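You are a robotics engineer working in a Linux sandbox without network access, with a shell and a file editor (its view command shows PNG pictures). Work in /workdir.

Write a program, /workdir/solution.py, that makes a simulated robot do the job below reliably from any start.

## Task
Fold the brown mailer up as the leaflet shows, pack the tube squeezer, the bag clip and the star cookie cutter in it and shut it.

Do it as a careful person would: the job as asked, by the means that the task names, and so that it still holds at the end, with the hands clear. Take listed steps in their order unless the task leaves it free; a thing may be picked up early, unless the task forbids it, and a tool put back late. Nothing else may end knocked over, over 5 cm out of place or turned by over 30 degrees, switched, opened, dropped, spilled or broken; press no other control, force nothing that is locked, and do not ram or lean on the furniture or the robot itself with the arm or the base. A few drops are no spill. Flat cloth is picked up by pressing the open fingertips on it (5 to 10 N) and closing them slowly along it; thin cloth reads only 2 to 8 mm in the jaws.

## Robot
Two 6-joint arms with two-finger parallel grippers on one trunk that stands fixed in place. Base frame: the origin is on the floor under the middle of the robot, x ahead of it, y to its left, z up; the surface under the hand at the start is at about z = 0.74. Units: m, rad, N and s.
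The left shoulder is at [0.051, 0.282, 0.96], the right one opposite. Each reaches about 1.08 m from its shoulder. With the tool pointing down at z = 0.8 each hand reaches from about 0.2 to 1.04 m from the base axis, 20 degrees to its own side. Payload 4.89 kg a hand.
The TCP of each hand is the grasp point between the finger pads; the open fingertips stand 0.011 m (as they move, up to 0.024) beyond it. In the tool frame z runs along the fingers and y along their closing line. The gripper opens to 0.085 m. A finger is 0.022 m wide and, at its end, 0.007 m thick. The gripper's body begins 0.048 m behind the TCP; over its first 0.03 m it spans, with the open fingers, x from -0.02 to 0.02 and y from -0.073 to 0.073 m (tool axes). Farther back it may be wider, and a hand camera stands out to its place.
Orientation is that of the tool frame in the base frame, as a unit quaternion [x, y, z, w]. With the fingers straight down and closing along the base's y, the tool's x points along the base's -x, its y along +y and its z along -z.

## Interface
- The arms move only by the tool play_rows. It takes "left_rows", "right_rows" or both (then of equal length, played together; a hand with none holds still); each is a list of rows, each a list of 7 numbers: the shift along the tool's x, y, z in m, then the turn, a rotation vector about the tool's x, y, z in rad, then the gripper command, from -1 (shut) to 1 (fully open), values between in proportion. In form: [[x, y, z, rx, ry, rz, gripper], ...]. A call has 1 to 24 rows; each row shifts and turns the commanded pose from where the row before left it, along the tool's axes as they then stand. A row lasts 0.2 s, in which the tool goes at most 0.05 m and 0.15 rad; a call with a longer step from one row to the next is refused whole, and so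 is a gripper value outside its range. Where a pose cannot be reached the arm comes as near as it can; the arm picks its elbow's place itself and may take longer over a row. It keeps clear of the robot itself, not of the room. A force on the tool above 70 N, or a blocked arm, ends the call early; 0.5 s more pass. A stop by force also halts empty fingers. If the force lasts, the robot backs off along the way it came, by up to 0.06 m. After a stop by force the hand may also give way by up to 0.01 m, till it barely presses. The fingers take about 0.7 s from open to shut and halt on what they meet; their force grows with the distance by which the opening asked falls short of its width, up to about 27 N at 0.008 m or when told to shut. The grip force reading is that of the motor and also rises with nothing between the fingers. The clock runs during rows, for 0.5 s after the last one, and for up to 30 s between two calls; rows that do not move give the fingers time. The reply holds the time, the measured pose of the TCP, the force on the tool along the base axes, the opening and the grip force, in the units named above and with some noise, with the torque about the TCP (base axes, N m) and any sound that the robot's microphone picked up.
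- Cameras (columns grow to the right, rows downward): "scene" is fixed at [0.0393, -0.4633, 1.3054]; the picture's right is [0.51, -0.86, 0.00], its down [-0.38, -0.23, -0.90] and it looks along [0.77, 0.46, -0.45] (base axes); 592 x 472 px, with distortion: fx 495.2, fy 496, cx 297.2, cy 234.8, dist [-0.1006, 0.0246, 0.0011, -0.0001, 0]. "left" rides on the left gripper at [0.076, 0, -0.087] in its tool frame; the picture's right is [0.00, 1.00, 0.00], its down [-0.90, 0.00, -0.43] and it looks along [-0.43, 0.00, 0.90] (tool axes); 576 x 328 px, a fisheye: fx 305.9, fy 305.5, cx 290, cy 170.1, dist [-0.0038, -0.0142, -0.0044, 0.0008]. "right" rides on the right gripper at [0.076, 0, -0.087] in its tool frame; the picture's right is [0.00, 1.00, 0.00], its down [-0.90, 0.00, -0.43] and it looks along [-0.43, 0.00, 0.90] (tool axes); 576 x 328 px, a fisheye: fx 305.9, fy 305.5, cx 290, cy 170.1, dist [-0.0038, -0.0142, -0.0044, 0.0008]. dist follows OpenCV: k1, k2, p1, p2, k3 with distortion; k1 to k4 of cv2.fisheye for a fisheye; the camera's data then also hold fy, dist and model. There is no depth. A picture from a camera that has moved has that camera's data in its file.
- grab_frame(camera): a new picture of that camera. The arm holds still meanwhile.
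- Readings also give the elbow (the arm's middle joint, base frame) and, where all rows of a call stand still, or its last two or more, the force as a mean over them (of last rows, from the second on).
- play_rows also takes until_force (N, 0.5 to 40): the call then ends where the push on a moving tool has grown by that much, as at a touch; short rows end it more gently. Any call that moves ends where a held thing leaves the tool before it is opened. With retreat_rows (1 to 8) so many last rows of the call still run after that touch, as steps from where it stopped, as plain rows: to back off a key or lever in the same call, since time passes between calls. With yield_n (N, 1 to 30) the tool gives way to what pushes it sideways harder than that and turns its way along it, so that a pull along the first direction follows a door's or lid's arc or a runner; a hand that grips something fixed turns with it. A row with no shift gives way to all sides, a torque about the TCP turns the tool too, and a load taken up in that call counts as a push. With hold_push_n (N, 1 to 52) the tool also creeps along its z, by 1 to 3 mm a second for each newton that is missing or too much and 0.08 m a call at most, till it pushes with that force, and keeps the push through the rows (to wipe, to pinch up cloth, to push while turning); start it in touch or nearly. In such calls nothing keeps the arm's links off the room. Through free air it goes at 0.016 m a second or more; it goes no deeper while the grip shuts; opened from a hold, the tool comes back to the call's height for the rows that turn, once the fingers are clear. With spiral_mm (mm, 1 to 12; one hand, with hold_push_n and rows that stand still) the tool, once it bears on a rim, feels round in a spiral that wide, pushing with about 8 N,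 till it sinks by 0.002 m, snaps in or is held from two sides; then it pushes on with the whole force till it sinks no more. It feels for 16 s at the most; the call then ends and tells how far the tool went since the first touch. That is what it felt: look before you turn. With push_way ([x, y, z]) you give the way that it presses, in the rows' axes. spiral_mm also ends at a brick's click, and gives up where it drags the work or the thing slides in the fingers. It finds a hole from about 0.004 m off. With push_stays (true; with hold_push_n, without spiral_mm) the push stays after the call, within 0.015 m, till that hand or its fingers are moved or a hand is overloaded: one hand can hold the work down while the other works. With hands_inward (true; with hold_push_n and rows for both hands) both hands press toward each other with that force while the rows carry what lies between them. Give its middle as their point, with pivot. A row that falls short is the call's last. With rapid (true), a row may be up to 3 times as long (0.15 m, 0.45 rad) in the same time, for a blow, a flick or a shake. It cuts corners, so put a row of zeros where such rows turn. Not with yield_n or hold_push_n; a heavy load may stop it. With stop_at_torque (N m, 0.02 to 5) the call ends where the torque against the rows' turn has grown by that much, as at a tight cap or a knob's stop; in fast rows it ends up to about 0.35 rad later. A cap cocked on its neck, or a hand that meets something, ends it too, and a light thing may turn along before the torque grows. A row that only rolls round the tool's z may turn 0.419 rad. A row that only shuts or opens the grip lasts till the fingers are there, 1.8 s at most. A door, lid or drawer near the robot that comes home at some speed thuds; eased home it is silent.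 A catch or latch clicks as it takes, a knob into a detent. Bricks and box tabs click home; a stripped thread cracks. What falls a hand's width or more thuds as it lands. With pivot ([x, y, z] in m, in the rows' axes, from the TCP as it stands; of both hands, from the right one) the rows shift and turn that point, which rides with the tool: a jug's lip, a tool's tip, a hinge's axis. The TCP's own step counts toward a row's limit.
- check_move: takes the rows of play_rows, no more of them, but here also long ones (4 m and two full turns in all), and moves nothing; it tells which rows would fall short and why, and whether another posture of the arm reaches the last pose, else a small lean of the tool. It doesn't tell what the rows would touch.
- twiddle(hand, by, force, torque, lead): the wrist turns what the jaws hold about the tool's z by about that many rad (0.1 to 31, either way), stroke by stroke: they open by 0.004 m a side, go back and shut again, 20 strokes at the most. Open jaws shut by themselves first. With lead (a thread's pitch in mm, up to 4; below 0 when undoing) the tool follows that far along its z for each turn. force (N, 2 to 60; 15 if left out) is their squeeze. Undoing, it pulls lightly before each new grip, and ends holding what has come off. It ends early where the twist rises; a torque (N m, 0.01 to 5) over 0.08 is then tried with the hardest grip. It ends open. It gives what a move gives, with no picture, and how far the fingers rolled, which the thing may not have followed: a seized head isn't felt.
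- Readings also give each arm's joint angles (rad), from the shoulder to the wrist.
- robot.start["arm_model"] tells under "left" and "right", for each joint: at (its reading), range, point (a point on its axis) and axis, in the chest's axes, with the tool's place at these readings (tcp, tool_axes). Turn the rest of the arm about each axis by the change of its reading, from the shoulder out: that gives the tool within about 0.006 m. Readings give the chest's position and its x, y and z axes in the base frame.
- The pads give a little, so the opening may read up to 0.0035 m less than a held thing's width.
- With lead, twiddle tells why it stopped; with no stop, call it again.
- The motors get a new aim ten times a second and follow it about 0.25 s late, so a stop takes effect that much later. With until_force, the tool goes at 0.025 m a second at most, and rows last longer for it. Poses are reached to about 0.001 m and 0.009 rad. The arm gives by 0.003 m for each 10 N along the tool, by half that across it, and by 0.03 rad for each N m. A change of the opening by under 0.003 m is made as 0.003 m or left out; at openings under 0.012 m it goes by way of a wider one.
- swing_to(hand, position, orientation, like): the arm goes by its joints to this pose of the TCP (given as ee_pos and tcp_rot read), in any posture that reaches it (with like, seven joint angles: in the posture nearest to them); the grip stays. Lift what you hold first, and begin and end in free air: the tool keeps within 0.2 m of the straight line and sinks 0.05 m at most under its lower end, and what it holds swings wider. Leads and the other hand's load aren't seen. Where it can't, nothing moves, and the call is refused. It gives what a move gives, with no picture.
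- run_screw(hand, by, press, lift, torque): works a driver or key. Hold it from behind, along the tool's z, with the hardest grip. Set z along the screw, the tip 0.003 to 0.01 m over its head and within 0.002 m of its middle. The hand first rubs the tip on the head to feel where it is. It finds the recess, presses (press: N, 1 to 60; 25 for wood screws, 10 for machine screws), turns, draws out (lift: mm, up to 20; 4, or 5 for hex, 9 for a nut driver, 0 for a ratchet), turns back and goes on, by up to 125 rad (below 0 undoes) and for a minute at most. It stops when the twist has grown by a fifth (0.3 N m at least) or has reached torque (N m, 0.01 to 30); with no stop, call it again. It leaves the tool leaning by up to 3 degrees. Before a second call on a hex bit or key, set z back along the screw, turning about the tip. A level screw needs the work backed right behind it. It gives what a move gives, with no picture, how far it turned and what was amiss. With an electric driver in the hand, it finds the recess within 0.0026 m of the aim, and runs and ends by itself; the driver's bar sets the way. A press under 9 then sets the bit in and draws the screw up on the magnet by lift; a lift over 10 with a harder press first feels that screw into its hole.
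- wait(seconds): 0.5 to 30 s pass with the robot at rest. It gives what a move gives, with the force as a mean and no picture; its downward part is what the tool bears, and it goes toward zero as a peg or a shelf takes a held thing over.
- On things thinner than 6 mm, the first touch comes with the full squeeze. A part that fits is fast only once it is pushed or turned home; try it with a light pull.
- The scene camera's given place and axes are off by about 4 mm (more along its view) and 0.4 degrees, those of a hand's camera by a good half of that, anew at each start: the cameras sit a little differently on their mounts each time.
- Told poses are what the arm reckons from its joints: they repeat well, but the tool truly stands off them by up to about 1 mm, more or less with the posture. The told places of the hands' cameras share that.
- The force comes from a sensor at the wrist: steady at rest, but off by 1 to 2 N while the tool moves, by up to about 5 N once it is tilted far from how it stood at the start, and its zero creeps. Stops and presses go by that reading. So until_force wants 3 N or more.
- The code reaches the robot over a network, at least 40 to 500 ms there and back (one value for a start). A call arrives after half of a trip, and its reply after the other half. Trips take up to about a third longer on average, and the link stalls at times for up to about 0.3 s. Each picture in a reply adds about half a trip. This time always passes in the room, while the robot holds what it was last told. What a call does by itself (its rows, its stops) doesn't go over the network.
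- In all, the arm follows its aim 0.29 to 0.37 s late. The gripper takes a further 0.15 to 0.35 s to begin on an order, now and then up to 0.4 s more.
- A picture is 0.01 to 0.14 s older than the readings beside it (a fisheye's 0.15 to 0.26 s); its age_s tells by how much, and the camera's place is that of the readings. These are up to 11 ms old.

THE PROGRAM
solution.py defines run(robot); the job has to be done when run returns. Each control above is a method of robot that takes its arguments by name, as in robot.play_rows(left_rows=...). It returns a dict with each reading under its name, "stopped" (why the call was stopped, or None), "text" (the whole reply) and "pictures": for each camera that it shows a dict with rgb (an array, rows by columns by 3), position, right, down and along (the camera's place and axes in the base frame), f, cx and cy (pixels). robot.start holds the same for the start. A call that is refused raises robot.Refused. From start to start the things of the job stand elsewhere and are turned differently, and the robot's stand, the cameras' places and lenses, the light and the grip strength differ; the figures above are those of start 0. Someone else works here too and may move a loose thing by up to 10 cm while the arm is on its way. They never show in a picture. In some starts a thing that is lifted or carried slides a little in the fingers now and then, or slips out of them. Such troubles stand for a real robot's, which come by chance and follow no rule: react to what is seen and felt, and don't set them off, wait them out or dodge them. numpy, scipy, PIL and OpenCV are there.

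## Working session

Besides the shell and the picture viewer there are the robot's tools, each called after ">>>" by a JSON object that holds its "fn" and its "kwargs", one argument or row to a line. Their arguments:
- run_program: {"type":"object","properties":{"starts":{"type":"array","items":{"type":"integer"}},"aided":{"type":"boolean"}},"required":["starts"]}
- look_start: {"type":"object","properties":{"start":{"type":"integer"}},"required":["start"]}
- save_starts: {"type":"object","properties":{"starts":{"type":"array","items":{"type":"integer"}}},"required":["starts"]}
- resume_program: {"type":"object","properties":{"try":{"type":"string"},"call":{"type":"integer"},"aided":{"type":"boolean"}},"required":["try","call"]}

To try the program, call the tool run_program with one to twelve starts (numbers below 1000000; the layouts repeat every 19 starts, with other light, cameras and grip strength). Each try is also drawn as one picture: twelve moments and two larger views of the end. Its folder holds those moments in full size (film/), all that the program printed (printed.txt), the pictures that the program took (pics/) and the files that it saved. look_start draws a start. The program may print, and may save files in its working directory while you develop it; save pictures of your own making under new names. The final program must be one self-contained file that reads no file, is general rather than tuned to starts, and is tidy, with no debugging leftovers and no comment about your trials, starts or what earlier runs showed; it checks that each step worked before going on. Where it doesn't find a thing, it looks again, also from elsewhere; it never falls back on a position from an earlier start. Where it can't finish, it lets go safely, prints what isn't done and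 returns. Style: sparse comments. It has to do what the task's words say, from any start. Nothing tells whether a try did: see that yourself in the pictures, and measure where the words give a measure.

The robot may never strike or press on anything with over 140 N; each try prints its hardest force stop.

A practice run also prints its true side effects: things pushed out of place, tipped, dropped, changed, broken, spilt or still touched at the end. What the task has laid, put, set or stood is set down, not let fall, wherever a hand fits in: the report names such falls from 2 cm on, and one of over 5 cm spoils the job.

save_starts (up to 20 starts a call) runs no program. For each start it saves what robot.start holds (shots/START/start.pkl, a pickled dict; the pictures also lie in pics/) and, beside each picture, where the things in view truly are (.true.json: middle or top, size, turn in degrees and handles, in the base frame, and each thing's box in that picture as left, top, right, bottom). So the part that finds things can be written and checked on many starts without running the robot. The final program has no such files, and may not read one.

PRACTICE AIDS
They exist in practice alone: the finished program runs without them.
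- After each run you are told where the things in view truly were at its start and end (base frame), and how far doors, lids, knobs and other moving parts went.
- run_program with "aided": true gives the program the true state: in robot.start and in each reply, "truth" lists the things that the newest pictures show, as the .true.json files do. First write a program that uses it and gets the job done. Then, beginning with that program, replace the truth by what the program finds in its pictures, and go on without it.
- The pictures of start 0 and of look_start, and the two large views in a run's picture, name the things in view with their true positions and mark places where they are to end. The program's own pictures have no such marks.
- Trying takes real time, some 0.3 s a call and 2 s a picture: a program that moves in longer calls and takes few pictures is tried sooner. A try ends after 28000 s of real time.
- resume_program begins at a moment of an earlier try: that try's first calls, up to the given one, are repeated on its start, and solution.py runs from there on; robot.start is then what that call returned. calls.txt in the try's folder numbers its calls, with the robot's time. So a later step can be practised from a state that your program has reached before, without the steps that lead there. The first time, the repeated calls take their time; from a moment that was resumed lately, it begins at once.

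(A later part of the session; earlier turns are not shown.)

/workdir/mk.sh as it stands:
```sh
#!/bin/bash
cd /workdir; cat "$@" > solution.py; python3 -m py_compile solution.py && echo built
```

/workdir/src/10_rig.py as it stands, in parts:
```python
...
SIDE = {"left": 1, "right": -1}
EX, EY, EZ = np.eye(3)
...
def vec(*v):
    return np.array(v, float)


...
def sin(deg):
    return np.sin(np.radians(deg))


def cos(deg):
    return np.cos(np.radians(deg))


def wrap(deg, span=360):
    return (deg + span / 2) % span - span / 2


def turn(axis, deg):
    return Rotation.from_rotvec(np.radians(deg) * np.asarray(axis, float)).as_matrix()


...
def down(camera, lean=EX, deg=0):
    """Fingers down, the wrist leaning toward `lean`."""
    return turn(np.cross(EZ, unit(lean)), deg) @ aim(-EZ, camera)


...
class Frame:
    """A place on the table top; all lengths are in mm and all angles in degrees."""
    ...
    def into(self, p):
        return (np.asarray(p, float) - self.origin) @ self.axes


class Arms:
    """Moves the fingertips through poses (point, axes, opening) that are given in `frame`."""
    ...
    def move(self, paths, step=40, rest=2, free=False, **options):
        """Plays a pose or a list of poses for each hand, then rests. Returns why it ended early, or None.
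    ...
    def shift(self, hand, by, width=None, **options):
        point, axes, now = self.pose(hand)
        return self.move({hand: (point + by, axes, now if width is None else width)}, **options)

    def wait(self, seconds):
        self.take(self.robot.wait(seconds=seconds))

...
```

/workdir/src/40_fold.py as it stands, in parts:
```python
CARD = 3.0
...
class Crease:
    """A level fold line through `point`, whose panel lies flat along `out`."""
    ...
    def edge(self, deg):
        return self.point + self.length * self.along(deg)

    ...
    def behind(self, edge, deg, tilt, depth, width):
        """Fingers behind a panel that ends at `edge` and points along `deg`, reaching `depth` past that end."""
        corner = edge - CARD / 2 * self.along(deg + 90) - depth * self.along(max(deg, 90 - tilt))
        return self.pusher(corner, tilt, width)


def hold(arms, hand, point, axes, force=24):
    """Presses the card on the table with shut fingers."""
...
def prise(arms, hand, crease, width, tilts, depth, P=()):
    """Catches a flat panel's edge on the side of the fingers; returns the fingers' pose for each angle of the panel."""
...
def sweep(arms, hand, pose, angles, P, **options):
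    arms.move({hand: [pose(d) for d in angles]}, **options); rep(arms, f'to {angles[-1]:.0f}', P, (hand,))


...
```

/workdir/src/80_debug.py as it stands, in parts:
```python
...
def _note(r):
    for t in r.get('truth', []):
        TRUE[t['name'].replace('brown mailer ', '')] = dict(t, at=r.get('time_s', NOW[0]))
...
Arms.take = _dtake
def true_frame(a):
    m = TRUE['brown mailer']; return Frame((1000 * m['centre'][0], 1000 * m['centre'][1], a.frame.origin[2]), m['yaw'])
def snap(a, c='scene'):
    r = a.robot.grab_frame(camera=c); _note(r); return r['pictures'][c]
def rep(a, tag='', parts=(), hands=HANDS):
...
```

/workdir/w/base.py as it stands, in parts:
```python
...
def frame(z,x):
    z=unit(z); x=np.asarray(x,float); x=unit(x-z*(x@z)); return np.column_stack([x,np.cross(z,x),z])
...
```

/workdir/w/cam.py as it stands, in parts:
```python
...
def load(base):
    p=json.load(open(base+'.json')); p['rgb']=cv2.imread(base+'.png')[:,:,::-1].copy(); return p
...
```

View /workdir/runs/021_start4/film.png

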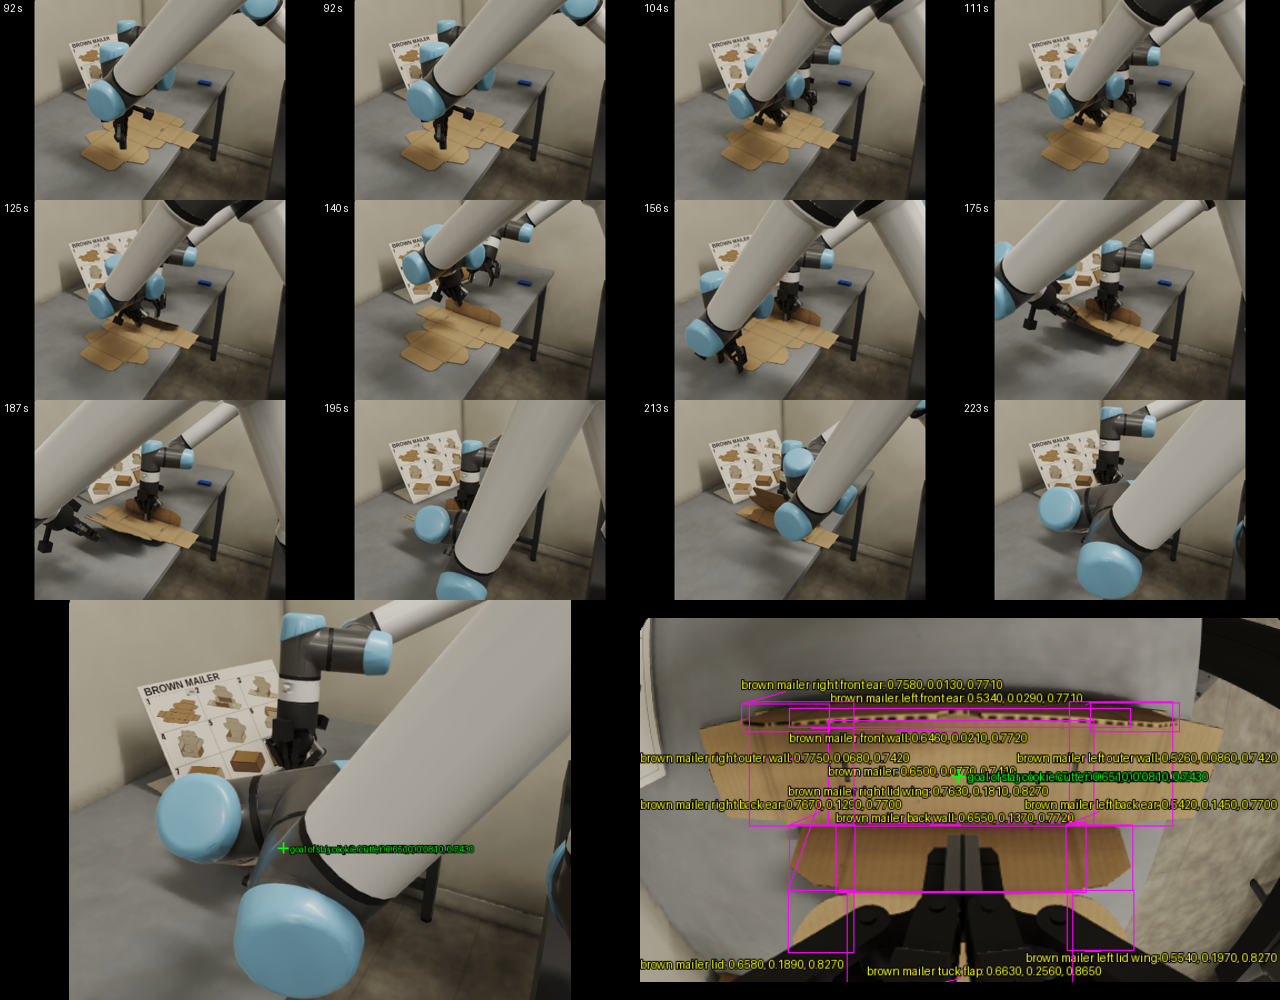

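View /workdir/runs/021_start4/pics/123_scene.png

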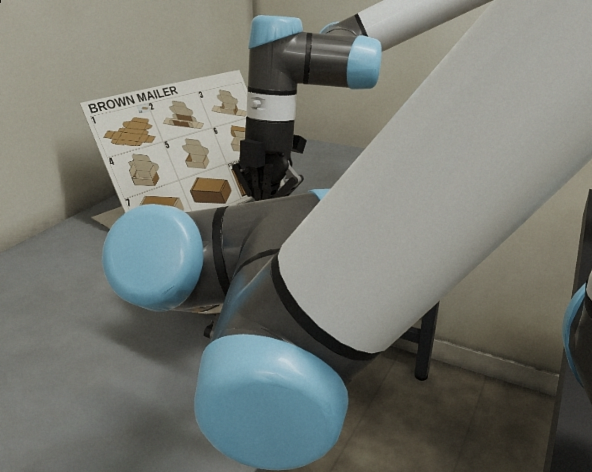

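```bash
cd /workdir; python3 - <<'E'
import json
for n in (4,):
    d=json.load(open(f'shots/{n}/pics/000_scene.true.json'))
    for t in d['things']: print(json.dumps(t)[:600])
    print({k:v for k,v in d.items() if k!='things'})
E
```

```text
{"name": "brown mailer", "centre": [0.616, -0.037, 0.741], "size": [0.186, 0.103, 0.003], "yaw": -101.0, "tilt": 0, "foot_top_z": [0.74, 0.743], "box": [250, 239, 357, 299]}
{"name": "tube squeezer", "centre": [0.724, -0.266, 0.748], "size": [0.072, 0.034, 0.016], "yaw": 28.0, "tilt": 0, "foot_top_z": [0.74, 0.756], "box": [294, 200, 326, 213]}
{"name": "brown mailer inside", "top": [0.62, -0.038, 0.743], "size": [0.142, 0.076], "yaw": -101.0}
{"name": "bag clip", "centre": [0.76, 0.167, 0.748], "size": [0.086, 0.022, 0.016], "yaw": 44.0, "tilt": 0, "foot_top_z": [0.74, 0.756], "box": [146, 288, 199, 309]}
{"name": "star cookie cutter", "centre": [0.602, 0.307, 0.748], "size": [0.053, 0.051, 0.016], "yaw": 109.0, "tilt": 0, "foot_top_z": [0.74, 0.756], "box": [181, 363, 220, 398]}
{"name": "brown mailer right inner wall", "centre": [0.58, -0.228, 0.741], "handles": [[0.575, -0.251, 0.741]], "moves": "turns", "axis": [-0.98, 0.19, 0.0], "pivot": [0.585, -0.198, 0.741], "now": -0.0, "shut_open": [90.0, 0.0], "box": [336, 218, 389, 242]}
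{"name": "brown mailer right wall top", "centre": [0.586, -0.194, 0.741], "moves": "turns", "axis": [-0.98, 0.19, 0.0], "pivot": [0.587, -0.191, 0.741], "now": -0.0, "shut_open": [90.0, 0.0], "box": [334, 227, 375, 242]}
{"name": "brown mailer right front ear", "centre": [0.515, -0.133, 0.741], "handles": [[0.516, -0.15, 0.741]], "moves": "turns", "axis": [-0.98, 0.19, 0.0], "pivot": [0.517, -0.11, 0.741], "now": -0.0, "shut_open": [90.0, 0.0], "box": [357, 248, 389, 266]}
{"name": "brown mailer right outer wall", "centre": [0.593, -0.16, 0.741], "moves": "turns", "axis": [-0.98, 0.19, 0.0], "pivot": [0.599, -0.129, 0.741], "now": -0.0, "shut_open": [90.0, 0.0], "box": [315, 228, 375, 256]}
{"name": "brown mailer left inner wall", "centre": [0.653, 0.153, 0.741], "handles": [[0.658, 0.176, 0.741]], "moves": "turns", "axis": [0.98, -0.19, 0.0], "pivot": [0.647, 0.123, 0.741], "now": -0.0, "shut_open": [90.0, 0.0], "box": [198, 295, 266, 335]}
{"name": "brown mailer right back ear", "centre": [0.675, -0.163, 0.741], "handles": [[0.668, -0.179, 0.741]], "moves": "turns", "axis": [-0.98, 0.19, 0.0], "pivot": [0.682, -0.142, 0.741], "now": 0.0, "shut_open": [90.0, 0.0], "box": [290, 225, 324, 240]}
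{"name": "brown mailer left wall top", "centre": [0.647, 0.119, 0.741], "moves": "turns", "axis": [0.98, -0.19, 0.0], "pivot": [0.646, 0.116, 0.741], "now": -0.0, "shut_open": [90.0, 0.0], "box": [224, 294, 268, 318]}
{"name": "brown mailer left front ear", "centre": [0.558, 0.088, 0.741], "handles": [[0.565, 0.104, 0.741]], "moves": "turns", "axis": [0.98, -0.19, 0.0], "pivot": [0.551, 0.067, 0.741], "now": -0.0, "shut_open": [90.0, 0.0], "box": [281, 298, 325, 322]}
{"name": "brown mailer left outer wall", "centre": [0.64, 0.085, 0.741], "moves": "turns", "axis": [0.98, -0.19, 0.0], "pivot": [0.634, 0.054, 0.741], "now": -0.0, "shut_open": [90.0, 0.0], "box": [225, 278, 296, 317]}
{"name": "brown mailer front wall", "centre": [0.535, -0.022, 0.741], "moves": "turns", "axis": [0.19, 0.98, 0.0], "pivot": [0.566, -0.028, 0.741], "now": 0.0, "shut_open": [90.0, 0.0], "box": [296, 256, 384, 313]}
{"name": "brown mailer left back ear", "centre": [0.718, 0.058, 0.741], "handles": [[0.717, 0.075, 0.741]], "moves": "turns", "axis": [0.98, -0.19, 0.0], "pivot": [0.716, 0.035, 0.741], "now": 0.0, "shut_open": [90.0, 0.0], "box": [215, 266, 250, 288]}
{'time_s': 0.0}
```

```bash
cd /workdir; ls runs/00[2-9]*/pics | head -80; ls w/*.png; cat w/tab.py | head -30; cat w/pr.sh
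```

```text
runs/002_start0/pics:
000_left.json
000_left.png
000_right.json
000_right.png
000_scene.json
000_scene.png
003_right.json
003_right.png
006_right.json
006_right.png
008_right.json
008_right.png
009_scene.json
009_scene.png
010_left.json
010_left.png

runs/003_start4/pics:
000_left.json
000_left.png
000_right.json
000_right.png
000_scene.json
000_scene.png
002_right.json
002_right.png
004_right.json
004_right.png
017_scene.json
017_scene.png
018_right.json
018_right.png
049_scene.json
049_scene.png
050_right.json
050_right.png

runs/004_start4/pics:
000_left.json
000_left.png
000_right.json
000_right.png
000_scene.json
000_scene.png
014_scene.json
014_scene.png
015_right.json
015_right.png
039_scene.json
039_scene.png
040_right.json
040_right.png

runs/005_start4/pics:
000_left.json
000_left.png
000_right.json
000_right.png
000_scene.json
000_scene.png
006_scene.json
006_scene.png
038_scene.json
038_scene.png
039_right.json
039_right.png
072_scene.json
072_scene.png
073_right.json
073_right.png

runs/006_start4/pics:
000_left.json
000_left.png
000_right.json
000_right.png
000_scene.json
000_scene.png
006_scene.json
w/a.png
w/b.png
w/m0.png
w/m12.png
w/m18.png
w/m6.png
import json,numpy as np,pickle
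for i in range(19):
    T={}
    for c in ['scene','left','right']:
        for t in json.load(open(f'shots/{i}/pics/000_{c}.true.json'))['things']: T[t['name']]=t
    d=pickle.load(open(f'shots/{i}/start.pkl','rb'))
    print(i, 'chest',d['chest position'],d['chest axes'][0],'L',d['left_ee_pos'],'R',d['right_ee_pos'], 'cam',d['pictures']['scene']['position'])
    for n in ['brown mailer','brown mailer inside','tube squeezer','bag clip','star cookie cutter']:
        if n in T: t=T[n]; print('    ',n,t.get('centre',t.get('top')),t['size'],t['yaw'])
    if i==0: pass
    print('    other',[n for n in T if not n.startswith('brown') and n not in ['tube squeezer','bag clip','star cookie cutter']])
#!/bin/bash
d=$(ls -d /workdir/runs/* | tail -1); echo $d; date; head -${1:-200} $d/printed.txt | cut -c1-220
```

```bash
cd /workdir; python3 - <<'E'
import cv2,numpy as np
a=cv2.imread('runs/002_start0/pics/006_right.png'); b=cv2.imread('runs/002_start0/pics/008_right.png')
cv2.imwrite('w/a.png',cv2.resize(np.vstack([a,b]),None,fx=2,fy=2,interpolation=cv2.INTER_CUBIC))
E
```

```text
(no output)
```

View /workdir/w/a.png

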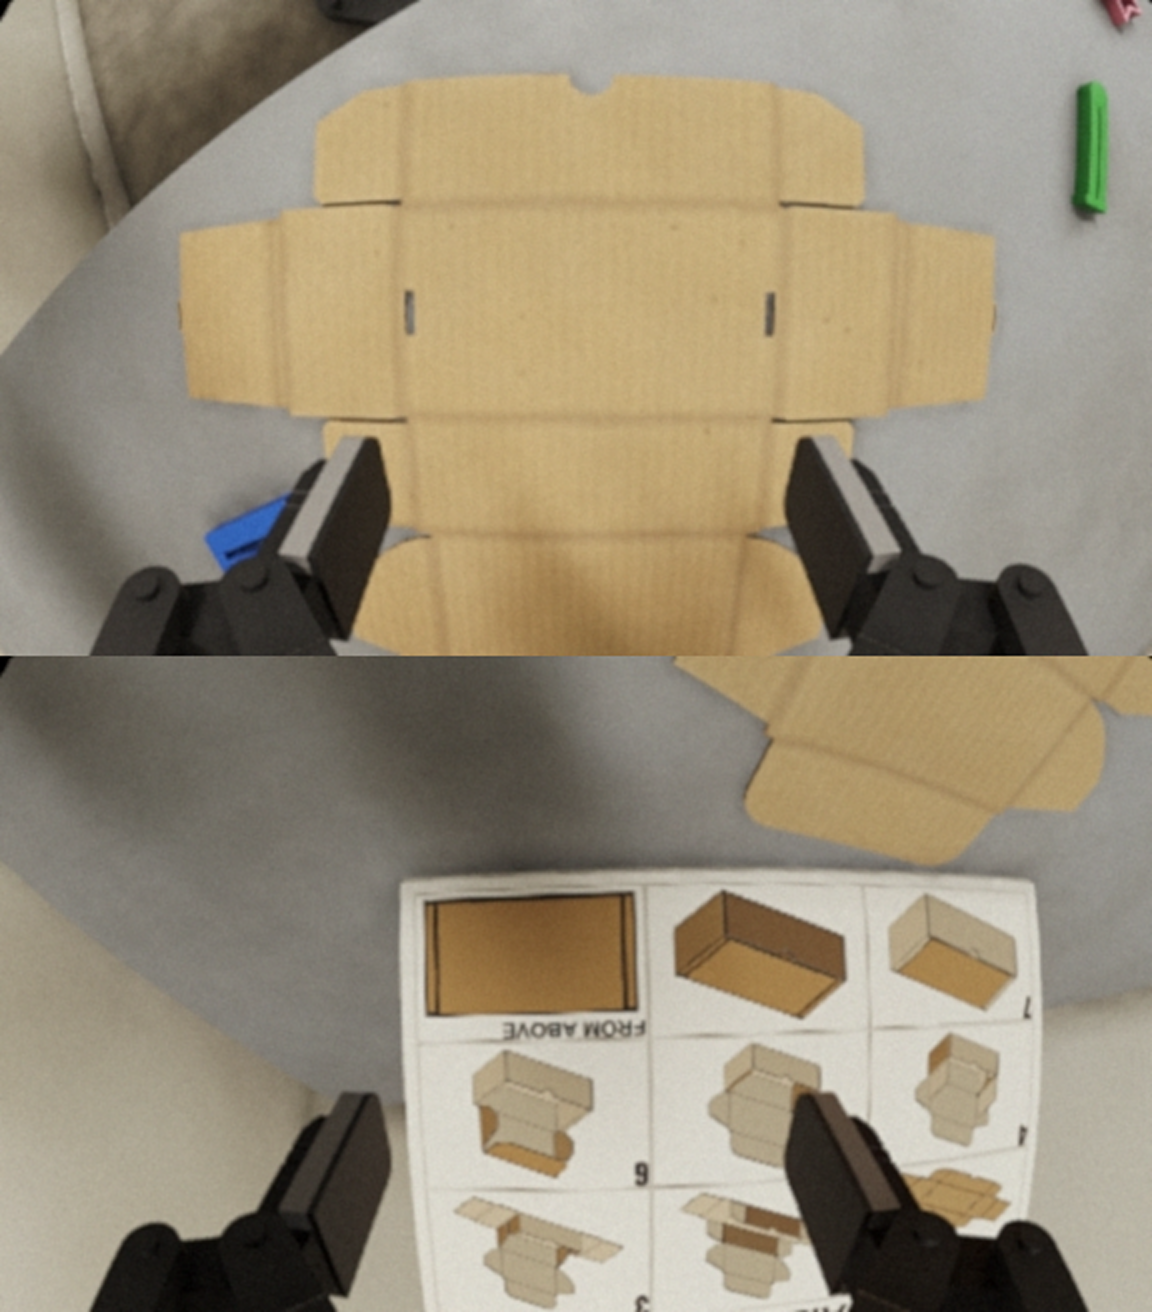

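```bash
cd /workdir; cat > src/50_side.py <<'E'


def carry(arms, hand, places):
    """Slides the tray through these places by its front wall."""
    axes = down(-EX if abs(wrap(arms.frame.yaw + places[-1].yaw, 720)) < 180 else EX)
    arms.move({hand: [(vec(0, -56, 130), axes, 40), (vec(0, -56, 34), axes, 40)]}, step=30, rest=0)
    arms.move({hand: (vec(0, -53, 32), axes, 0)}, rest=4); rep(arms, 'pinched', ['front wall', 'box'], (hand,))
    path = [(arms.frame.into(p.out((0, -51.5, 32))), turn(EZ, p.yaw - arms.frame.yaw) @ axes, 0) for p in places]
    arms.move({hand: path}, step=20); rep(arms, 'carried', ['front wall', 'box'], (hand,))
    arms.frame = places[-1]
    arms.move({hand: [(vec(0, -54, 34), axes, 36)]}, rest=3)
    arms.shift(hand, 110 * EZ, free=True)


def turn_ear(arms, hand, end):
    out = -SIDE[hand] * EX
    name = ('right' if out[0] > 0 else 'left') + (' front ear' if end < 0 else ' back ear'); P = [name, 'front wall' if end < 0 else 'back wall']

    def pose(deg, clear=0, radius=36):
        along, normal = cos(deg) * out - sin(deg) * end * EY, sin(deg) * out + cos(deg) * end * EY
        point = 90 * out + vec(0, 51.5 * end, 22) + radius * along + (1.5 + np.abs(normal) @ (11, 7.5, 0) + clear) * normal
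        return point, down(out, out, np.interp(deg, [20, 70], [30, 12])), 0

    arms.move({hand: [pose(0, 22, 85), pose(0, 22)]}, step=25); rep(arms, 'behind', P, (hand,))
    for a, b in ((0, 40), (50, 90), (100, 130), (140, 160)):
        arms.move({hand: [pose(d) for d in range(a, b + 1, 10)]}, step=12); rep(arms, f'ear {b}', P, (hand,))
    arms.wait(5); rep(arms, 'held', P, (hand,))
    arms.move({hand: [pose(d) for d in range(150, 69, -20)] + [pose(70, 60)]}, step=20, free=True); rep(arms, 'off', P, (hand,))


def raise_side(arms, hand):
    out = -SIDE[hand] * EX; s = 'right' if out[0] > 0 else 'left'
    P = [s + ' outer wall', s + ' wall top', s + ' inner wall', 'front wall', 'back wall', s + ' front ear', s + ' back ear']
    side = Crease(93.4 * out + 1.5 * EZ, out, 129.6, 1)
    pose = prise(arms, hand, side, 60, ([4, 22], [0, 32]), 20, P)
    sweep(arms, hand, pose, [0.3, 0.7, 1.2, 2, 3, 4, 5, 6], P)
    sweep(arms, hand, pose, np.arange(8, 25, 2), P)
    sweep(arms, hand, pose, np.arange(27, 50, 3), P)
    sweep(arms, hand, pose, np.arange(55, 91, 5), P); snap(arms)

    def over(deg):
        tilt = np.interp(deg, [90, 170], [32, 10])
        return side.behind(side.point + 63 * EZ + 66.7 * side.along(deg), deg, tilt, 20, 60)

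    sweep(arms, hand, over, np.arange(100, 131, 10), P)
    sweep(arms, hand, over, np.arange(140, 181, 10), P); snap(arms)
    arms.wait(4); rep(arms, 'held', P, (hand,))
    arms.move({hand: [over(d) for d in (160, 140, 120)] + [pose(d) for d in (85, 70)]}, step=25)
    arms.shift(hand, 50 * out + 20 * EZ, free=True); rep(arms, 'off', P, (hand,)); snap(arms)


def roll_side(arms, hand):
    out = -SIDE[hand] * EX; s = 'right' if out[0] > 0 else 'left'
    P = [s + ' outer wall', s + ' wall top', s + ' inner wall', 'front wall', 'back wall', s + ' front ear', s + ' back ear']
    side = Crease(93.4 * out + 1.5 * EZ, out, 63)

    def pose(wall, fold, clear=0):
        lean = np.interp(fold, [90, 180], [40, 0])
        across, normal = side.along(-lean), side.along(wall + fold - 90)
        tip = side.edge(wall) + 6.7 * side.along(wall + fold / 2) + 38 * side.along(wall + fold)
        tip += (1.5 + 7.5 * max(across @ normal, 0) + clear) * normal
        width = (94.9 - tip @ out) / cos(lean) if fold >= 90 else 56
        return tip + width / 2 * across, down(-EY, out, lean), width

    arms.move({hand: [pose(50, 55, 50), pose(50, 55, 10)]}, step=25); rep(arms, 'before', P, (hand,)); snap(arms)
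    for leg in ([(60, 60), (70, 65), (80, 72), (87, 80), (90, 90)], [(90, f) for f in (100, 110, 120)], [(90, f) for f in (130, 140, 150)], [(90, f) for f in (160, 170, 180)]):
        arms.move({hand: [pose(*k) for k in leg]}, step=10); rep(arms, f'roll {leg[-1]}', P, (hand,)); snap(arms)
    point, axes, _ = pose(90, 180)
    arms.move({hand: (point, axes, 0)}, rest=4); rep(arms, 'squeezed', P, (hand,))
    arms.move({hand: (point, axes, 30)}, rest=4); rep(arms, 'opened', P, (hand,))
    arms.shift(hand, 100 * EZ, free=True); rep(arms, 'off', P, (hand,))
E
cat > src/x4.py <<'E'

def run(robot):
    a=Arms(robot); _note(robot.start); snap(a,'right'); a.frame=true_frame(a); edge=457
    a.move({'left':(vec(-60,380,220),down(EY),0)})
    o=a.frame.origin; to=vec(edge+110,100,740)
    carry(a,'right',[Frame(to,a.frame.yaw+(-90-a.frame.yaw)*k/9) for k in range(10)])
    a.move({'right':(vec(90,0,200),down(EX),0)},free=True); snap(a,'right'); rep(a,'turned',['box','front wall','back wall','lid'])
    a.frame=true_frame(a)
    a.move({'right':(vec(200,-80,120),down(EX,EX,30),0)})
    hold(a,'left',vec(-30,0,CARD),down(-EX,-EX,15),20)
    turn_ear(a,'right',-1); turn_ear(a,'right',1); snap(a,'right'); snap(a)
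    rep(a,'ears',['box','front wall','back wall','lid','right front ear','right back ear'])
E
./mk.sh src/10_rig.py src/40_fold.py src/50_side.py src/80_debug.py src/x4.py; python3 w/mock.py 4 0.65 0.077 -4 | grep -E '!!|mock'
```

```text
built
  !! call 12 t=28: right falls short [ 0.1  0.   0.1  0.1 -0.4  0. ] q=[ 0.3  1.5  0.   0.   0.7  1.4 -2.4]
  !! call 12 t=28: right low 0.596 part 8
  !! call 13 t=30: right falls short [ 0.2  0.1 -0.   0.6 -2.6 -0.3] q=[ 0.2  1.9  0.   0.  -1.1  1.5 -3. ]
  !! call 13 t=30: right low 0.571 part 12
  !! call 14 t=35: right falls short [ 0.2  0.1 -0.   0.8 -2.5 -0.3] q=[ 0.3  1.9  0.   0.  -1.1  1.6 -2.9]
  !! call 14 t=35: right low 0.571 part 12
  !! call 15 t=37: right falls short [ 0.2  0.1  0.   0.4 -2.6  0.2] q=[ 0.2  1.9  0.   0.  -1.1  1.2 -2.8]
  !! call 15 t=37: right low 0.572 part 12
  !! call 16 t=38: right falls short [ 0.2  0.1 -0.   0.8 -2.5 -0.3] q=[ 0.3  1.9  0.   0.  -1.1  1.6 -2.9]
  !! call 16 t=38: right low 0.571 part 12
  !! call 17 t=40: right falls short [ 0.2  0.1  0.   0.6 -2.6  0.3] q=[ 0.2  1.9  0.   0.  -1.1  1.3 -2.7]
  !! call 17 t=40: right low 0.573 part 12
  !! call 18 t=42: right falls short [ 0.2  0.1 -0.   0.6 -2.6 -0.3] q=[ 0.2  1.9  0.   0.  -1.1  1.4 -3. ]
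  !! call 18 t=42: right low 0.571 part 12
  !! call 19 t=44: right falls short [ 0.1  0.1 -0.1  1.  -2.5 -0. ] q=[ 0.4  1.9  0.   0.  -1.1  1.6 -2.7]
  !! call 19 t=44: right low 0.572 part 12
  !! call 20 t=47: right falls short [ 0.1  0.1 -0.1  0.6 -2.7  0.2] q=[ 0.3  1.9  0.   0.  -1.1  1.2 -2.8]
  !! call 20 t=47: right low 0.572 part 12
  !! call 20 t=47: arms 0.009 (np.int64(2), np.int64(2))
  !! call 21 t=49: right falls short [ 0.2  0.1 -0.1  1.6 -2.5 -0.3] q=[ 0.5  1.9  0.   0.  -1.1  1.8 -2.6]
  !! call 21 t=49: arms -0.019 (np.int64(2), np.int64(5))
  !! call 21 t=49: right low 0.571 part 12
  !! call 22 t=51: right falls short [ 0.1  0.1 -0.1  1.  -2.8 -0.3] q=[ 0.3  1.9  0.   0.  -1.1  1.5 -3. ]
  !! call 22 t=51: arms 0.006 (np.int64(2), np.int64(5))
  !! call 22 t=51: right low 0.572 part 12
  !! call 24 t=58: right falls short [ 0.1  0.1 -0.1  1.1 -2.7  0.4] q=[ 0.4  1.9  0.   0.  -1.1  1.4 -2.4]
  !! call 24 t=58: arms -0.001 (np.int64(2), np.int64(2))
  !! call 24 t=58: right low 0.573 part 12
  !! call 25 t=60: right falls short [ 0.2  0.1 -0.1  1.5 -2.5 -0.1] q=[ 0.5  1.9  0.   0.  -1.1  1.7 -2.5]
  !! call 25 t=60: arms 0.013 (np.int64(2), np.int64(5))
  !! call 25 t=60: right low 0.571 part 12
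  !! call 26 t=63: right falls short [ 0.2  0.1 -0.1  0.9 -2.5  0.3] q=[ 0.4  1.9  0.   0.  -1.1  1.2 -2.6]
  !! call 26 t=63: arms -0.013 (np.int64(2), np.int64(2))
  !! call 26 t=63: right low 0.573 part 12
  !! call 27 t=66: right falls short [ 0.2  0.1 -0.1  1.5 -2.5  0. ] q=[ 0.5  1.9  0.   0.  -1.1  1.6 -2.5]
  !! call 27 t=66: arms -0.012 (np.int64(2), np.int64(5))
  !! call 27 t=66: right low 0.572 part 12
  !! call 28 t=68: right falls short [ 0.1  0.1 -0.1  1.3 -2.7  0.4] q=[ 0.4  1.9  0.   0.  -1.1  1.4 -2.4]
  !! call 28 t=68: arms -0.008 (np.int64(2), np.int64(2))
  !! call 28 t=68: right low 0.573 part 12
  !! call 29 t=70: right falls short [ 0.1  0.1 -0.1  1.3 -2.7  0.4] q=[ 0.4  1.9  0.   0.  -1.1  1.4 -2.4]
  !! call 29 t=70: arms -0.010 (np.int64(2), np.int64(2))
  !! call 29 t=70: right low 0.573 part 12
  !! call 31 t=77: right falls short [ 0.1  0.1 -0.1  1.2 -2.7 -0.4] q=[ 0.4  1.9  0.   0.  -1.1  1.5 -3. ]
  !! call 31 t=77: arms -0.012 (np.int64(2), np.int64(5))
  !! call 31 t=77: right low 0.572 part 12
mock done t=79 calls=33
```

```bash
cd /workdir; python3 - <<'E'
s=open('src/80_debug.py').read()
s=s.replace("def true_frame(a):\n","def true_frame(a):\n    if type(a.robot).__name__ == 'Mock' and a.frame.origin[0]: return a.frame\n")
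open('src/80_debug.py','w').write(s)
E
cat >> src/x4.py <<'E'
    if type(robot).__name__=='Mock': raise_side(a,'right'); roll_side(a,'right')
E
./mk.sh src/10_rig.py src/40_fold.py src/50_side.py src/80_debug.py src/x4.py; python3 w/mock.py 4 0.65 0.077 -4 | grep -E '!!|mock' | head -20
```

```text
built
mock done t=146 calls=76
```

>>> {"fn": "resume_program", "kwargs": {
  "try": "021_start4",
  "call": 96,
  "aided": true
}}

```text
start 4: the program ran to its end; ended at 303 s after 31 calls; force stops 0; side effects: post mailer is still touched; picture: runs/022_start4/film.png
truly, at the start (base frame, m): brown mailer middle [0.616, -0.037, 0.741], turned -101.0 degrees; tube squeezer middle [0.724, -0.266, 0.748], turned 28.0 degrees; brown mailer inside top [0.62, -0.038, 0.743], turned -101.0 degrees; bag clip middle [0.76, 0.167, 0.748], turned 44.0 degrees; star cookie cutter middle [0.602, 0.307, 0.748], turned 109.0 degrees; brown mailer right inner wall middle [0.58, -0.228, 0.741], turned to -0.0 degrees (shut 90.0, open 0.0); brown mailer right wall top middle [0.586, -0.194, 0.741], turned to -0.0 degrees (shut 90.0, open 0.0); brown mailer right front ear middle [0.515, -0.133, 0.741], turned to -0.0 degrees (shut 90.0, open 0.0); brown mailer right outer wall middle [0.593, -0.16, 0.741], turned to -0.0 degrees (shut 90.0, open 0.0); brown mailer left inner wall middle [0.653, 0.153, 0.741], turned to -0.0 degrees (shut 90.0, open 0.0); brown mailer right back ear middle [0.675, -0.163, 0.741], turned to 0.0 degrees (shut 90.0, open 0.0); brown mailer left wall top middle [0.647, 0.119, 0.741], turned to -0.0 degrees (shut 90.0, open 0.0); brown mailer left front ear middle [0.558, 0.088, 0.741], turned to -0.0 degrees (shut 90.0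, open 0.0); brown mailer left outer wall middle [0.64, 0.085, 0.741], turned to -0.0 degrees (shut 90.0, open 0.0); brown mailer front wall middle [0.535, -0.022, 0.741], turned to 0.0 degrees (shut 90.0, open 0.0); brown mailer left back ear middle [0.718, 0.058, 0.741], turned to 0.0 degrees (shut 90.0, open 0.0)
truly, at the end (base frame, m): brown mailer middle [0.565, 0.115, 0.741], turned -88.0 degrees; tube squeezer middle [0.56, -0.42, 0.748], turned 0.0 degrees; brown mailer inside top [0.569, 0.115, 0.743], turned -88.0 degrees; bag clip middle [0.561, 0.56, 0.748], turned 0.0 degrees; star cookie cutter middle [0.661, 0.559, 0.748], turned 179.0 degrees; brown mailer right inner wall middle [0.572, -0.079, 0.742], turned to 0.3 degrees (shut 90.0, open 0.0); brown mailer back wall middle [0.625, 0.117, 0.772], turned to 74.0 degrees (shut 90.0, open 0.0); brown mailer front wall middle [0.505, 0.112, 0.772], turned to 74.2 degrees (shut 90.0, open 0.0); brown mailer right wall top middle [0.571, -0.045, 0.742], turned to 1.0 degrees (shut 90.0, open 0.0); brown mailer right outer wall middle [0.57, -0.01, 0.741], turned to 0.0 degrees (shut 90.0, open 0.0); brown mailer right back ear middle [0.607, 0.022, 0.777], turned to 79.1 degrees (shut 90.0, open 0.0); brown mailer left outer wall middle [0.561, 0.24, 0.742], turned to 0.3 degrees (shut 90.0, open 0.0); brown mailer left back ear middle [0.621, 0.229, 0.77], turned to -1.1 degrees (shut 90.0, open 0.0); brown mailer left front ear middle [0.501, 0.225, 0.77], turned to -0.7 degrees (shut 90.0, open 0.0); brown mailer right front ear middle [0.531, 0.024, 0.777], turned to 90.4 degrees (shut 90.0, open 0.0); brown mailer right lid wing middle [0.682, 0.014, 0.826], turned to -0.5 degrees (shut 90.0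, open 0.0)
truly, parts that move: brown mailer right inner wall turns from 90 (shut) to 0 (open) degrees: -0 at the start, -0 to 0.3 on the way, 0.3 at the end; brown mailer right wall top turns from 90 (shut) to 0 (open) degrees: -0 at the start, -0.3 to 1.1 on the way, 1 at the end; brown mailer right front ear turns from 90 (shut) to 0 (open) degrees: -0 at the start, -8.8 to 154.2 on the way, 90.4 at the end; brown mailer right outer wall turns from 90 (shut) to 0 (open) degrees: -0 at the start, -0 to 0.1 on the way, 0 at the end; brown mailer left inner wall turns from 90 (shut) to 0 (open) degrees: -0 at the start, -0 to -0 on the way, 0 at the end; brown mailer right back ear turns from 90 (shut) to 0 (open) degrees: 0 at the start, -4.4 to 135.6 on the way, 79.1 at the end; brown mailer left wall top turns from 90 (shut) to 0 (open) degrees: -0 at the start, -0 to -0 on the way, 0 at the end; brown mailer left front ear turns from 90 (shut) to 0 (open) degrees: -0 at the start, -8.8 to 0.2 on the way, -0.7 at the end
pinched t=236 r:[  0.3 -52.6  32.4] F[-0.5 -0.3  0.8] w2.7 fw=89.7 box[ 0.1 -1. ]0
carried t=242 r:[-135.9   13.3   32.5] F[-0.3 -0.3  0.3] w2.7 fw=89.5 box[-84.4  17.2]-86
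turned t=253 l:[-360.7   48.   219. ] F[ 1.  -0.5  0.6] w0.0 r:[ 90.1  -0.6 200.1] F[-0.3 -0.1 -0.5] w0.0 box[0. 0.]0 fw=82.1 bw=70.7 l=-43.7
hold [ 0.7 -2.  19.7] t=262 l:[-29.1  -0.7   4.8] F[ 0.8 -1.9 19.4] w0.0
behind t=265 r:[126.3 -82.5  21.7] F[ 1.2 -0.2  0.5] w0.0 rfe=-0.8 fw=82.1
ear 40 t=267 r:[127.1 -39.   21.9] F[ 2.  -2.1 -0.1] w0.0 rfe=34.1 fw=94.5
ear 90 t=270 r:[102.4 -15.5  21.9] F[ 1.5 -1.2  0.4] w0.0 rfe=89.6 fw=91.3
ear 130 t=272 r:[ 78.2 -14.4  21.6] F[ 1.5 -0.4  0.3] w0.0 rfe=127.3 fw=84.7
ear 160 t=273 r:[ 60.8 -27.6  21.3] F[1.  0.1 0.4] w0.0 rfe=154.2 fw=74.3
held t=279 r:[ 60.9 -27.6  21.3] F[0.9 0.1 0.4] w0.0 rfe=154.1 fw=74.3
off t=282 r:[172.7 -42.8  21.1] F[ 0.7 -0.8  0.1] w0.0 rfe=90.5 fw=74.2
behind t=285 r:[125.1  82.6  23.1] F[ 1.  -0.6  0.7] w0.0 rbe=2.1 bw=70.7
ear 40 t=287 r:[126.3  39.6  23.6] F[ 2.   0.4 -0.3] w0.0 rbe=38.9 bw=91.8
ear 90 t=290 r:[102.   15.4  23.1] F[2.3 0.4 0.6] w0.0 rbe=69.9 bw=91.9
ear 130 t=292 r:[77.5 14.4 22.9] F[ 1.5 -0.5  1.1] w0.0 rbe=103.7 bw=86.5
ear 160 t=294 r:[59.8 26.9 23.1] F[ 1.8 -0.9  0. ] w0.0 rbe=135.5 bw=74.0
held t=299 r:[59.9 26.9 23. ] F[ 1.8 -1.  -0. ] w0.0 rbe=135.6 bw=74.0
off t=302 r:[171.6  42.4  22.8] F[ 0.7 -0.5  0.7] w0.0 rbe=79.1 bw=74.0
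ears t=302 l:[-31.   -0.4   4.5] F[-5.1 -2.6 19.4] w0.0 r:[171.6  42.4  22.8] F[ 0.7 -0.5  0.7] w0.0 box[-15.  -2.]2 fw=74.2 bw=74.0 l=-45.2 rfe=90.4 rbe=79.1
```

View /workdir/runs/022_start4/film.png

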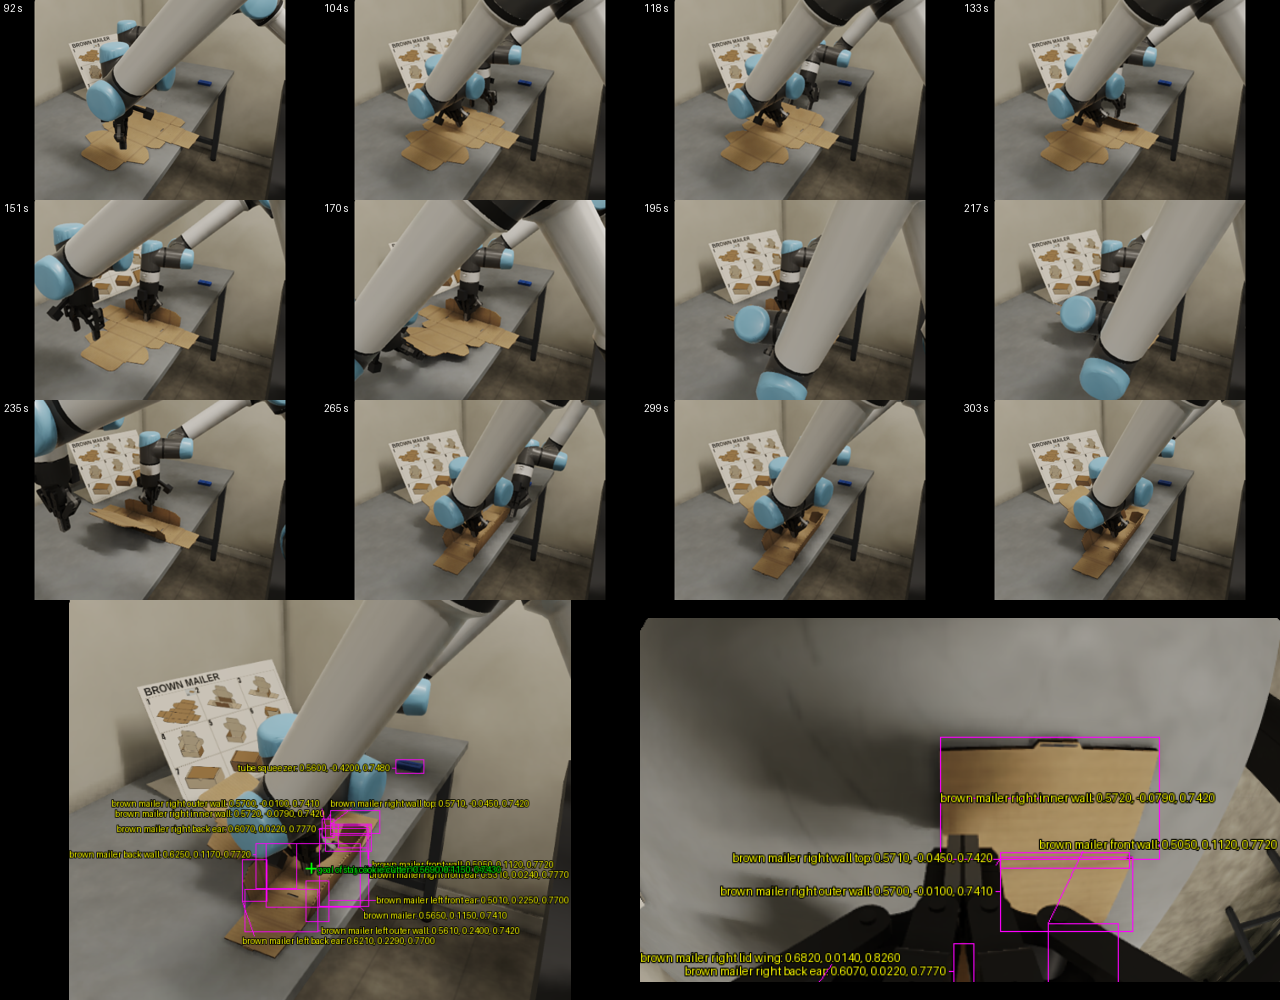

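```bash
cd /workdir; sed -n 96,130p runs/022_start4/calls.txt | tr '\n' ';'; python3 - <<'E'
s=open('src/50_side.py').read()
s=s.replace("        return point, down(out, out, np.interp(deg, [20, 70], [30, 12])), 0\n",
"        forward = np.interp(deg, [0, 40], [0, 18]) * (end > 0)\n        return point, turn(EX, forward) @ down(out, out, np.interp(deg, [40, 90], [30, 12])), 0\n")
s=s.replace("P = [name, 'front wall' if end < 0 else 'back wall']","P = [name, 'front wall' if end < 0 else 'back wall', 'box']")
open('src/50_side.py','w').write(s)
E
cat > src/x4.py <<'E'

def run(robot):
    a=Arms(robot); _note(robot.start); snap(a); a.frame=true_frame(a); edge=457
    a.move({'right':(vec(200,80,120),down(EX,EX,30),0)})
    hold(a,'left',vec(-30,0,CARD),down(-EX,-EX,15),20)
    turn_ear(a,'right',1); turn_ear(a,'right',-1); snap(a)
    rep(a,'ears',['box','front wall','back wall','lid','right front ear','right back ear'])
    a.frame=true_frame(a)
    a.shift('right',vec(30,0,60))
    raise_side(a,'right'); a.frame=true_frame(a); roll_side(a,'right'); snap(a,'right'); snap(a)
E
./mk.sh src/10_rig.py src/40_fold.py src/50_side.py src/80_debug.py src/x4.py; python3 w/mock.py 4 0.567 0.1 -90 | grep -E '!!|mock' | head -20
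```

```text
96 222.8 s grab_frame;97 223.2 s grab_frame;98 229.2 s play_rows;99 233.4 s play_rows;100 235.5 s play_rows;101 240.5 s play_rows;102 242.2 s play_rows;103 244.0 s play_rows;104 245.9 s play_rows;105 250.9 s play_rows;106 252.6 s play_rows;107 252.7 s grab_frame;108 255.1 s play_rows;109 258.9 s play_rows;110 260.7 s play_rows;111 262.2 s play_rows;112 264.9 s play_rows;113 267.3 s play_rows;114 269.5 s play_rows;115 271.6 s play_rows;116 273.4 s play_rows;117 279.1 s wait;118 282.1 s play_rows;119 284.9 s play_rows;120 287.4 s play_rows;121 289.6 s play_rows;122 291.7 s play_rows;123 293.5 s play_rows;124 299.2 s wait;125 302.0 s play_rows;126 302.2 s grab_frame;127 302.4 s grab_frame;built
mock done t=124 calls=68
```

>>> {"fn": "resume_program", "kwargs": {
  "try": "022_start4",
  "call": 107,
  "aided": true
}}

```text
start 4: the program ran to its end; ended at 367 s after 57 calls; force stops 0; side effects: post mailer is still touched; picture: runs/023_start4/film.png
truly, at the start (base frame, m): brown mailer middle [0.616, -0.037, 0.741], turned -101.0 degrees; tube squeezer middle [0.724, -0.266, 0.748], turned 28.0 degrees; brown mailer inside top [0.62, -0.038, 0.743], turned -101.0 degrees; bag clip middle [0.76, 0.167, 0.748], turned 44.0 degrees; star cookie cutter middle [0.602, 0.307, 0.748], turned 109.0 degrees; brown mailer right inner wall middle [0.58, -0.228, 0.741], turned to -0.0 degrees (shut 90.0, open 0.0); brown mailer right wall top middle [0.586, -0.194, 0.741], turned to -0.0 degrees (shut 90.0, open 0.0); brown mailer right front ear middle [0.515, -0.133, 0.741], turned to -0.0 degrees (shut 90.0, open 0.0); brown mailer right outer wall middle [0.593, -0.16, 0.741], turned to -0.0 degrees (shut 90.0, open 0.0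); brown mailer left inner wall middle [0.653, 0.153, 0.741], turned to -0.0 degrees (shut 90.0, open 0.0); brown mailer right back ear middle [0.675, -0.163, 0.741], turned to 0.0 degrees (shut 90.0, open 0.0); brown mailer left wall top middle [0.647, 0.119, 0.741], turned to -0.0 degrees (shut 90.0, open 0.0); brown mailer left front ear middle [0.558, 0.088, 0.741], turned to -0.0 degrees (shut 90.0, open 0.0); brown mailer left outer wall middle [0.64, 0.085, 0.741], turned to -0.0 degrees (shut 90.0, open 0.0); brown mailer front wall middle [0.535, -0.022, 0.741], turned to 0.0 degrees (shut 90.0, open 0.0); brown mailer left back ear middle [0.718, 0.058, 0.741], turned to 0.0 degrees (shut 90.0, open 0.0)
truly, at the end (base frame, m): brown mailer middle [0.571, 0.094, 0.741], turned -88.0 degrees; tube squeezer middle [0.56, -0.42, 0.748], turned 0.0 degrees; brown mailer inside top [0.575, 0.094, 0.743], turned -88.0 degrees; bag clip middle [0.561, 0.56, 0.748], turned 0.0 degrees; brown mailer front wall middle [0.508, 0.091, 0.771], turned to 69.6 degrees (shut 90.0, open 0.0); brown mailer back wall middle [0.634, 0.096, 0.771], turned to 67.1 degrees (shut 90.0, open 0.0); brown mailer right inner wall middle [0.575, -0.009, 0.809], turned to 67.9 degrees (shut 90.0, open 0.0); brown mailer left outer wall middle [0.565, 0.218, 0.742], turned to 0.6 degrees (shut 90.0, open 0.0); brown mailer left front ear middle [0.504, 0.203, 0.77], turned to -0.7 degrees (shut 90.0, open 0.0); brown mailer left back ear middle [0.629, 0.209, 0.769], turned to -1.0 degrees (shut 90.0, open 0.0); brown mailer right wall top middle [0.576, -0.038, 0.795], turned to 38.3 degrees (shut 90.0, open 0.0); brown mailer left wall top middle [0.564, 0.253, 0.742], turned to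 0.1 degrees (shut 90.0, open 0.0); brown mailer right front ear middle [0.534, 0.001, 0.778], turned to 88.0 degrees (shut 90.0, open 0.0); brown mailer right back ear middle [0.617, 0.004, 0.778], turned to 85.1 degrees (shut 90.0, open 0.0); brown mailer right outer wall middle [0.576, -0.019, 0.767], turned to 52.4 degrees (shut 90.0, open 0.0); brown mailer lid middle [0.692, 0.099, 0.82], turned to -43.2 degrees (shut 90.0, open 0.0)
truly, parts that move: brown mailer right inner wall turns from 90 (shut) to 0 (open) degrees: -0 at the start, -0 to 122.3 on the way, 67.9 at the end; brown mailer right wall top turns from 90 (shut) to 0 (open) degrees: -0 at the start, -0.3 to 67.9 on the way, 38.3 at the end; brown mailer right front ear turns from 90 (shut) to 0 (open) degrees: -0 at the start, -0.8 to 157.1 on the way, 88 at the end; brown mailer right outer wall turns from 90 (shut) to 0 (open) degrees: -0 at the start, -0 to 92.5 on the way, 52.4 at the end; brown mailer left inner wall turns from 90 (shut) to 0 (open) degrees: -0 at the start, -0 to -0 on the way, 0 at the end; brown mailer right back ear turns from 90 (shut) to 0 (open) degrees: 0 at the start, -1.2 to 145.4 on the way, 85.1 at the end; brown mailer left wall top turns from 90 (shut) to 0 (open) degrees: -0 at the start, -0 to 0.1 on the way, 0.1 at the end; brown mailer left front ear turns from 90 (shut) to 0 (open) degrees: -0 at the start, -0.8 to -0 on the way, -0.7 at the end
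 w0.0 r:[172.3 -42.4  22.2] F[ 0.9 -0.8  0.5] w0.0 box[-1.  3.]2 fw=71.8 bw=69.5 l=-43.3 rfe=92.3 rbe=85.1
table -1.6 t=311 r:[240.2  -0.3  -0.2] F[-0.8 -0.6  2.2] w60.5 row=0.0 rwt=0.2 riw=0.3 fw=71.8 bw=69.5 rfe=92.3 rbe=85.1
in -1.7 9.4 t=316 r:[235.2   0.2   0.1] F[9.  0.6 2.8] w60.5 row=0.0 rwt=0.2 riw=0.3 fw=71.8 bw=69.5 rfe=92.3 rbe=85.0
to 6 t=319 r:[233.6  -0.2  10.9] F[ 9.9 -0.2  1. ] w60.5 row=-0.0 rwt=5.4 riw=5.5 fw=71.8 bw=69.5 rfe=92.3 rbe=85.0
to 24 t=322 r:[217.1  -0.2  41.4] F[ 5.6 -1.4  2.2] w60.8 row=5.7 rwt=19.7 riw=15.4 fw=71.8 bw=69.5 rfe=92.3 rbe=85.0
to 48 t=325 r:[179.7  -0.1  73.9] F[ 3.1 -0.5  0.9] w60.5 row=25.1 rwt=33.4 riw=13.4 fw=71.8 bw=69.5 rfe=92.3 rbe=85.0
to 90 t=328 r:[104.5  -0.6 105.2] F[ 1.4 -0.1  1.8] w60.5 row=71.8 rwt=29.8 riw=11.1 fw=71.8 bw=69.5 rfe=92.3 rbe=85.0
to 130 t=330 r:[74.9 -0.1 98.1] F[ 1.4 -0.5  1.7] w60.5 row=90.8 rwt=28.6 riw=9.9 fw=71.8 bw=69.5 rfe=92.3 rbe=91.4
to 180 t=332 r:[56.9 -0.3 66.4] F[ 0.8 -0.9  5.9] w60.5 row=92.4 rwt=64.0 riw=35.6 fw=71.7 bw=69.3 rfe=102.8 rbe=100.0
held t=337 r:[57.  -0.4 65.9] F[ 0.3 -0.5  4.4] w60.5 row=92.5 rwt=67.5 riw=34.0 fw=71.5 bw=69.0 rfe=104.4 rbe=101.2
off t=342 r:[191.2  -0.2 118.1] F[ 1.7 -0.8  0.6] w60.5 row=52.0 rwt=36.9 riw=17.1 fw=71.5 bw=69.0 rfe=92.3 rbe=85.1
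before t=346 r:[162.4   0.2  78.7] F[ 1.3 -0.3  0.7] w57.3 row=52.0 rwt=36.9 riw=17.1 fw=71.5 bw=69.0 rfe=92.3 rbe=85.1
roll (90, 90) t=350 r:[72.4  0.2 51.9] F[ 2.4 -0.4  2.4] w57.3 row=89.3 rwt=60.3 riw=27.2 fw=71.5 bw=69.0 rfe=92.4 rbe=90.6
  NOTE 353 ['stopped in row 5 (right hand): the held thing left the tool; the commanded pose is now the measured one']
roll (90, 120) t=354 r:[74.4 -0.  39.7] F[ 0.3 -1.6  3.2] w45.2 row=89.7 rwt=67.9 riw=50.0 fw=71.3 bw=68.8 rfe=96.3 rbe=93.9
  NOTE 356 ['stopped in row 5 (right hand): the held thing left the tool; the commanded pose is now the measured one']
roll (90, 150) t=357 r:[80.8  0.4 31.5] F[-0.1 -0.6  1.4] w30.0 row=88.3 rwt=60.3 riw=87.1 fw=70.8 bw=68.6 rfe=88.8 rbe=88.7
roll (90, 180) t=360 r:[89.7  0.2 27.8] F[ 0.  -0.1  3.2] w14.8 row=89.6 rwt=57.8 riw=112.8 fw=70.5 bw=68.4 rfe=89.3 rbe=89.3
squeezed t=362 r:[90.3  0.1 27.3] F[-0.3 -0.3  4.2] w9.4 row=90.3 rwt=57.1 riw=122.3 fw=70.0 bw=68.1 rfe=89.7 rbe=89.7
opened t=365 r:[90.1  0.1 26.4] F[-0.9 -0.1  0.7] w30.4 row=88.9 rwt=48.6 riw=105.1 fw=69.6 bw=67.8 rfe=89.0 rbe=89.0
off t=366 r:[ 90.1  -0.1 126.7] F[ 0.  -0.7  0.1] w30.4 row=52.4 rwt=38.3 riw=67.9 fw=69.6 bw=67.1 rfe=88.0 rbe=85.1
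```

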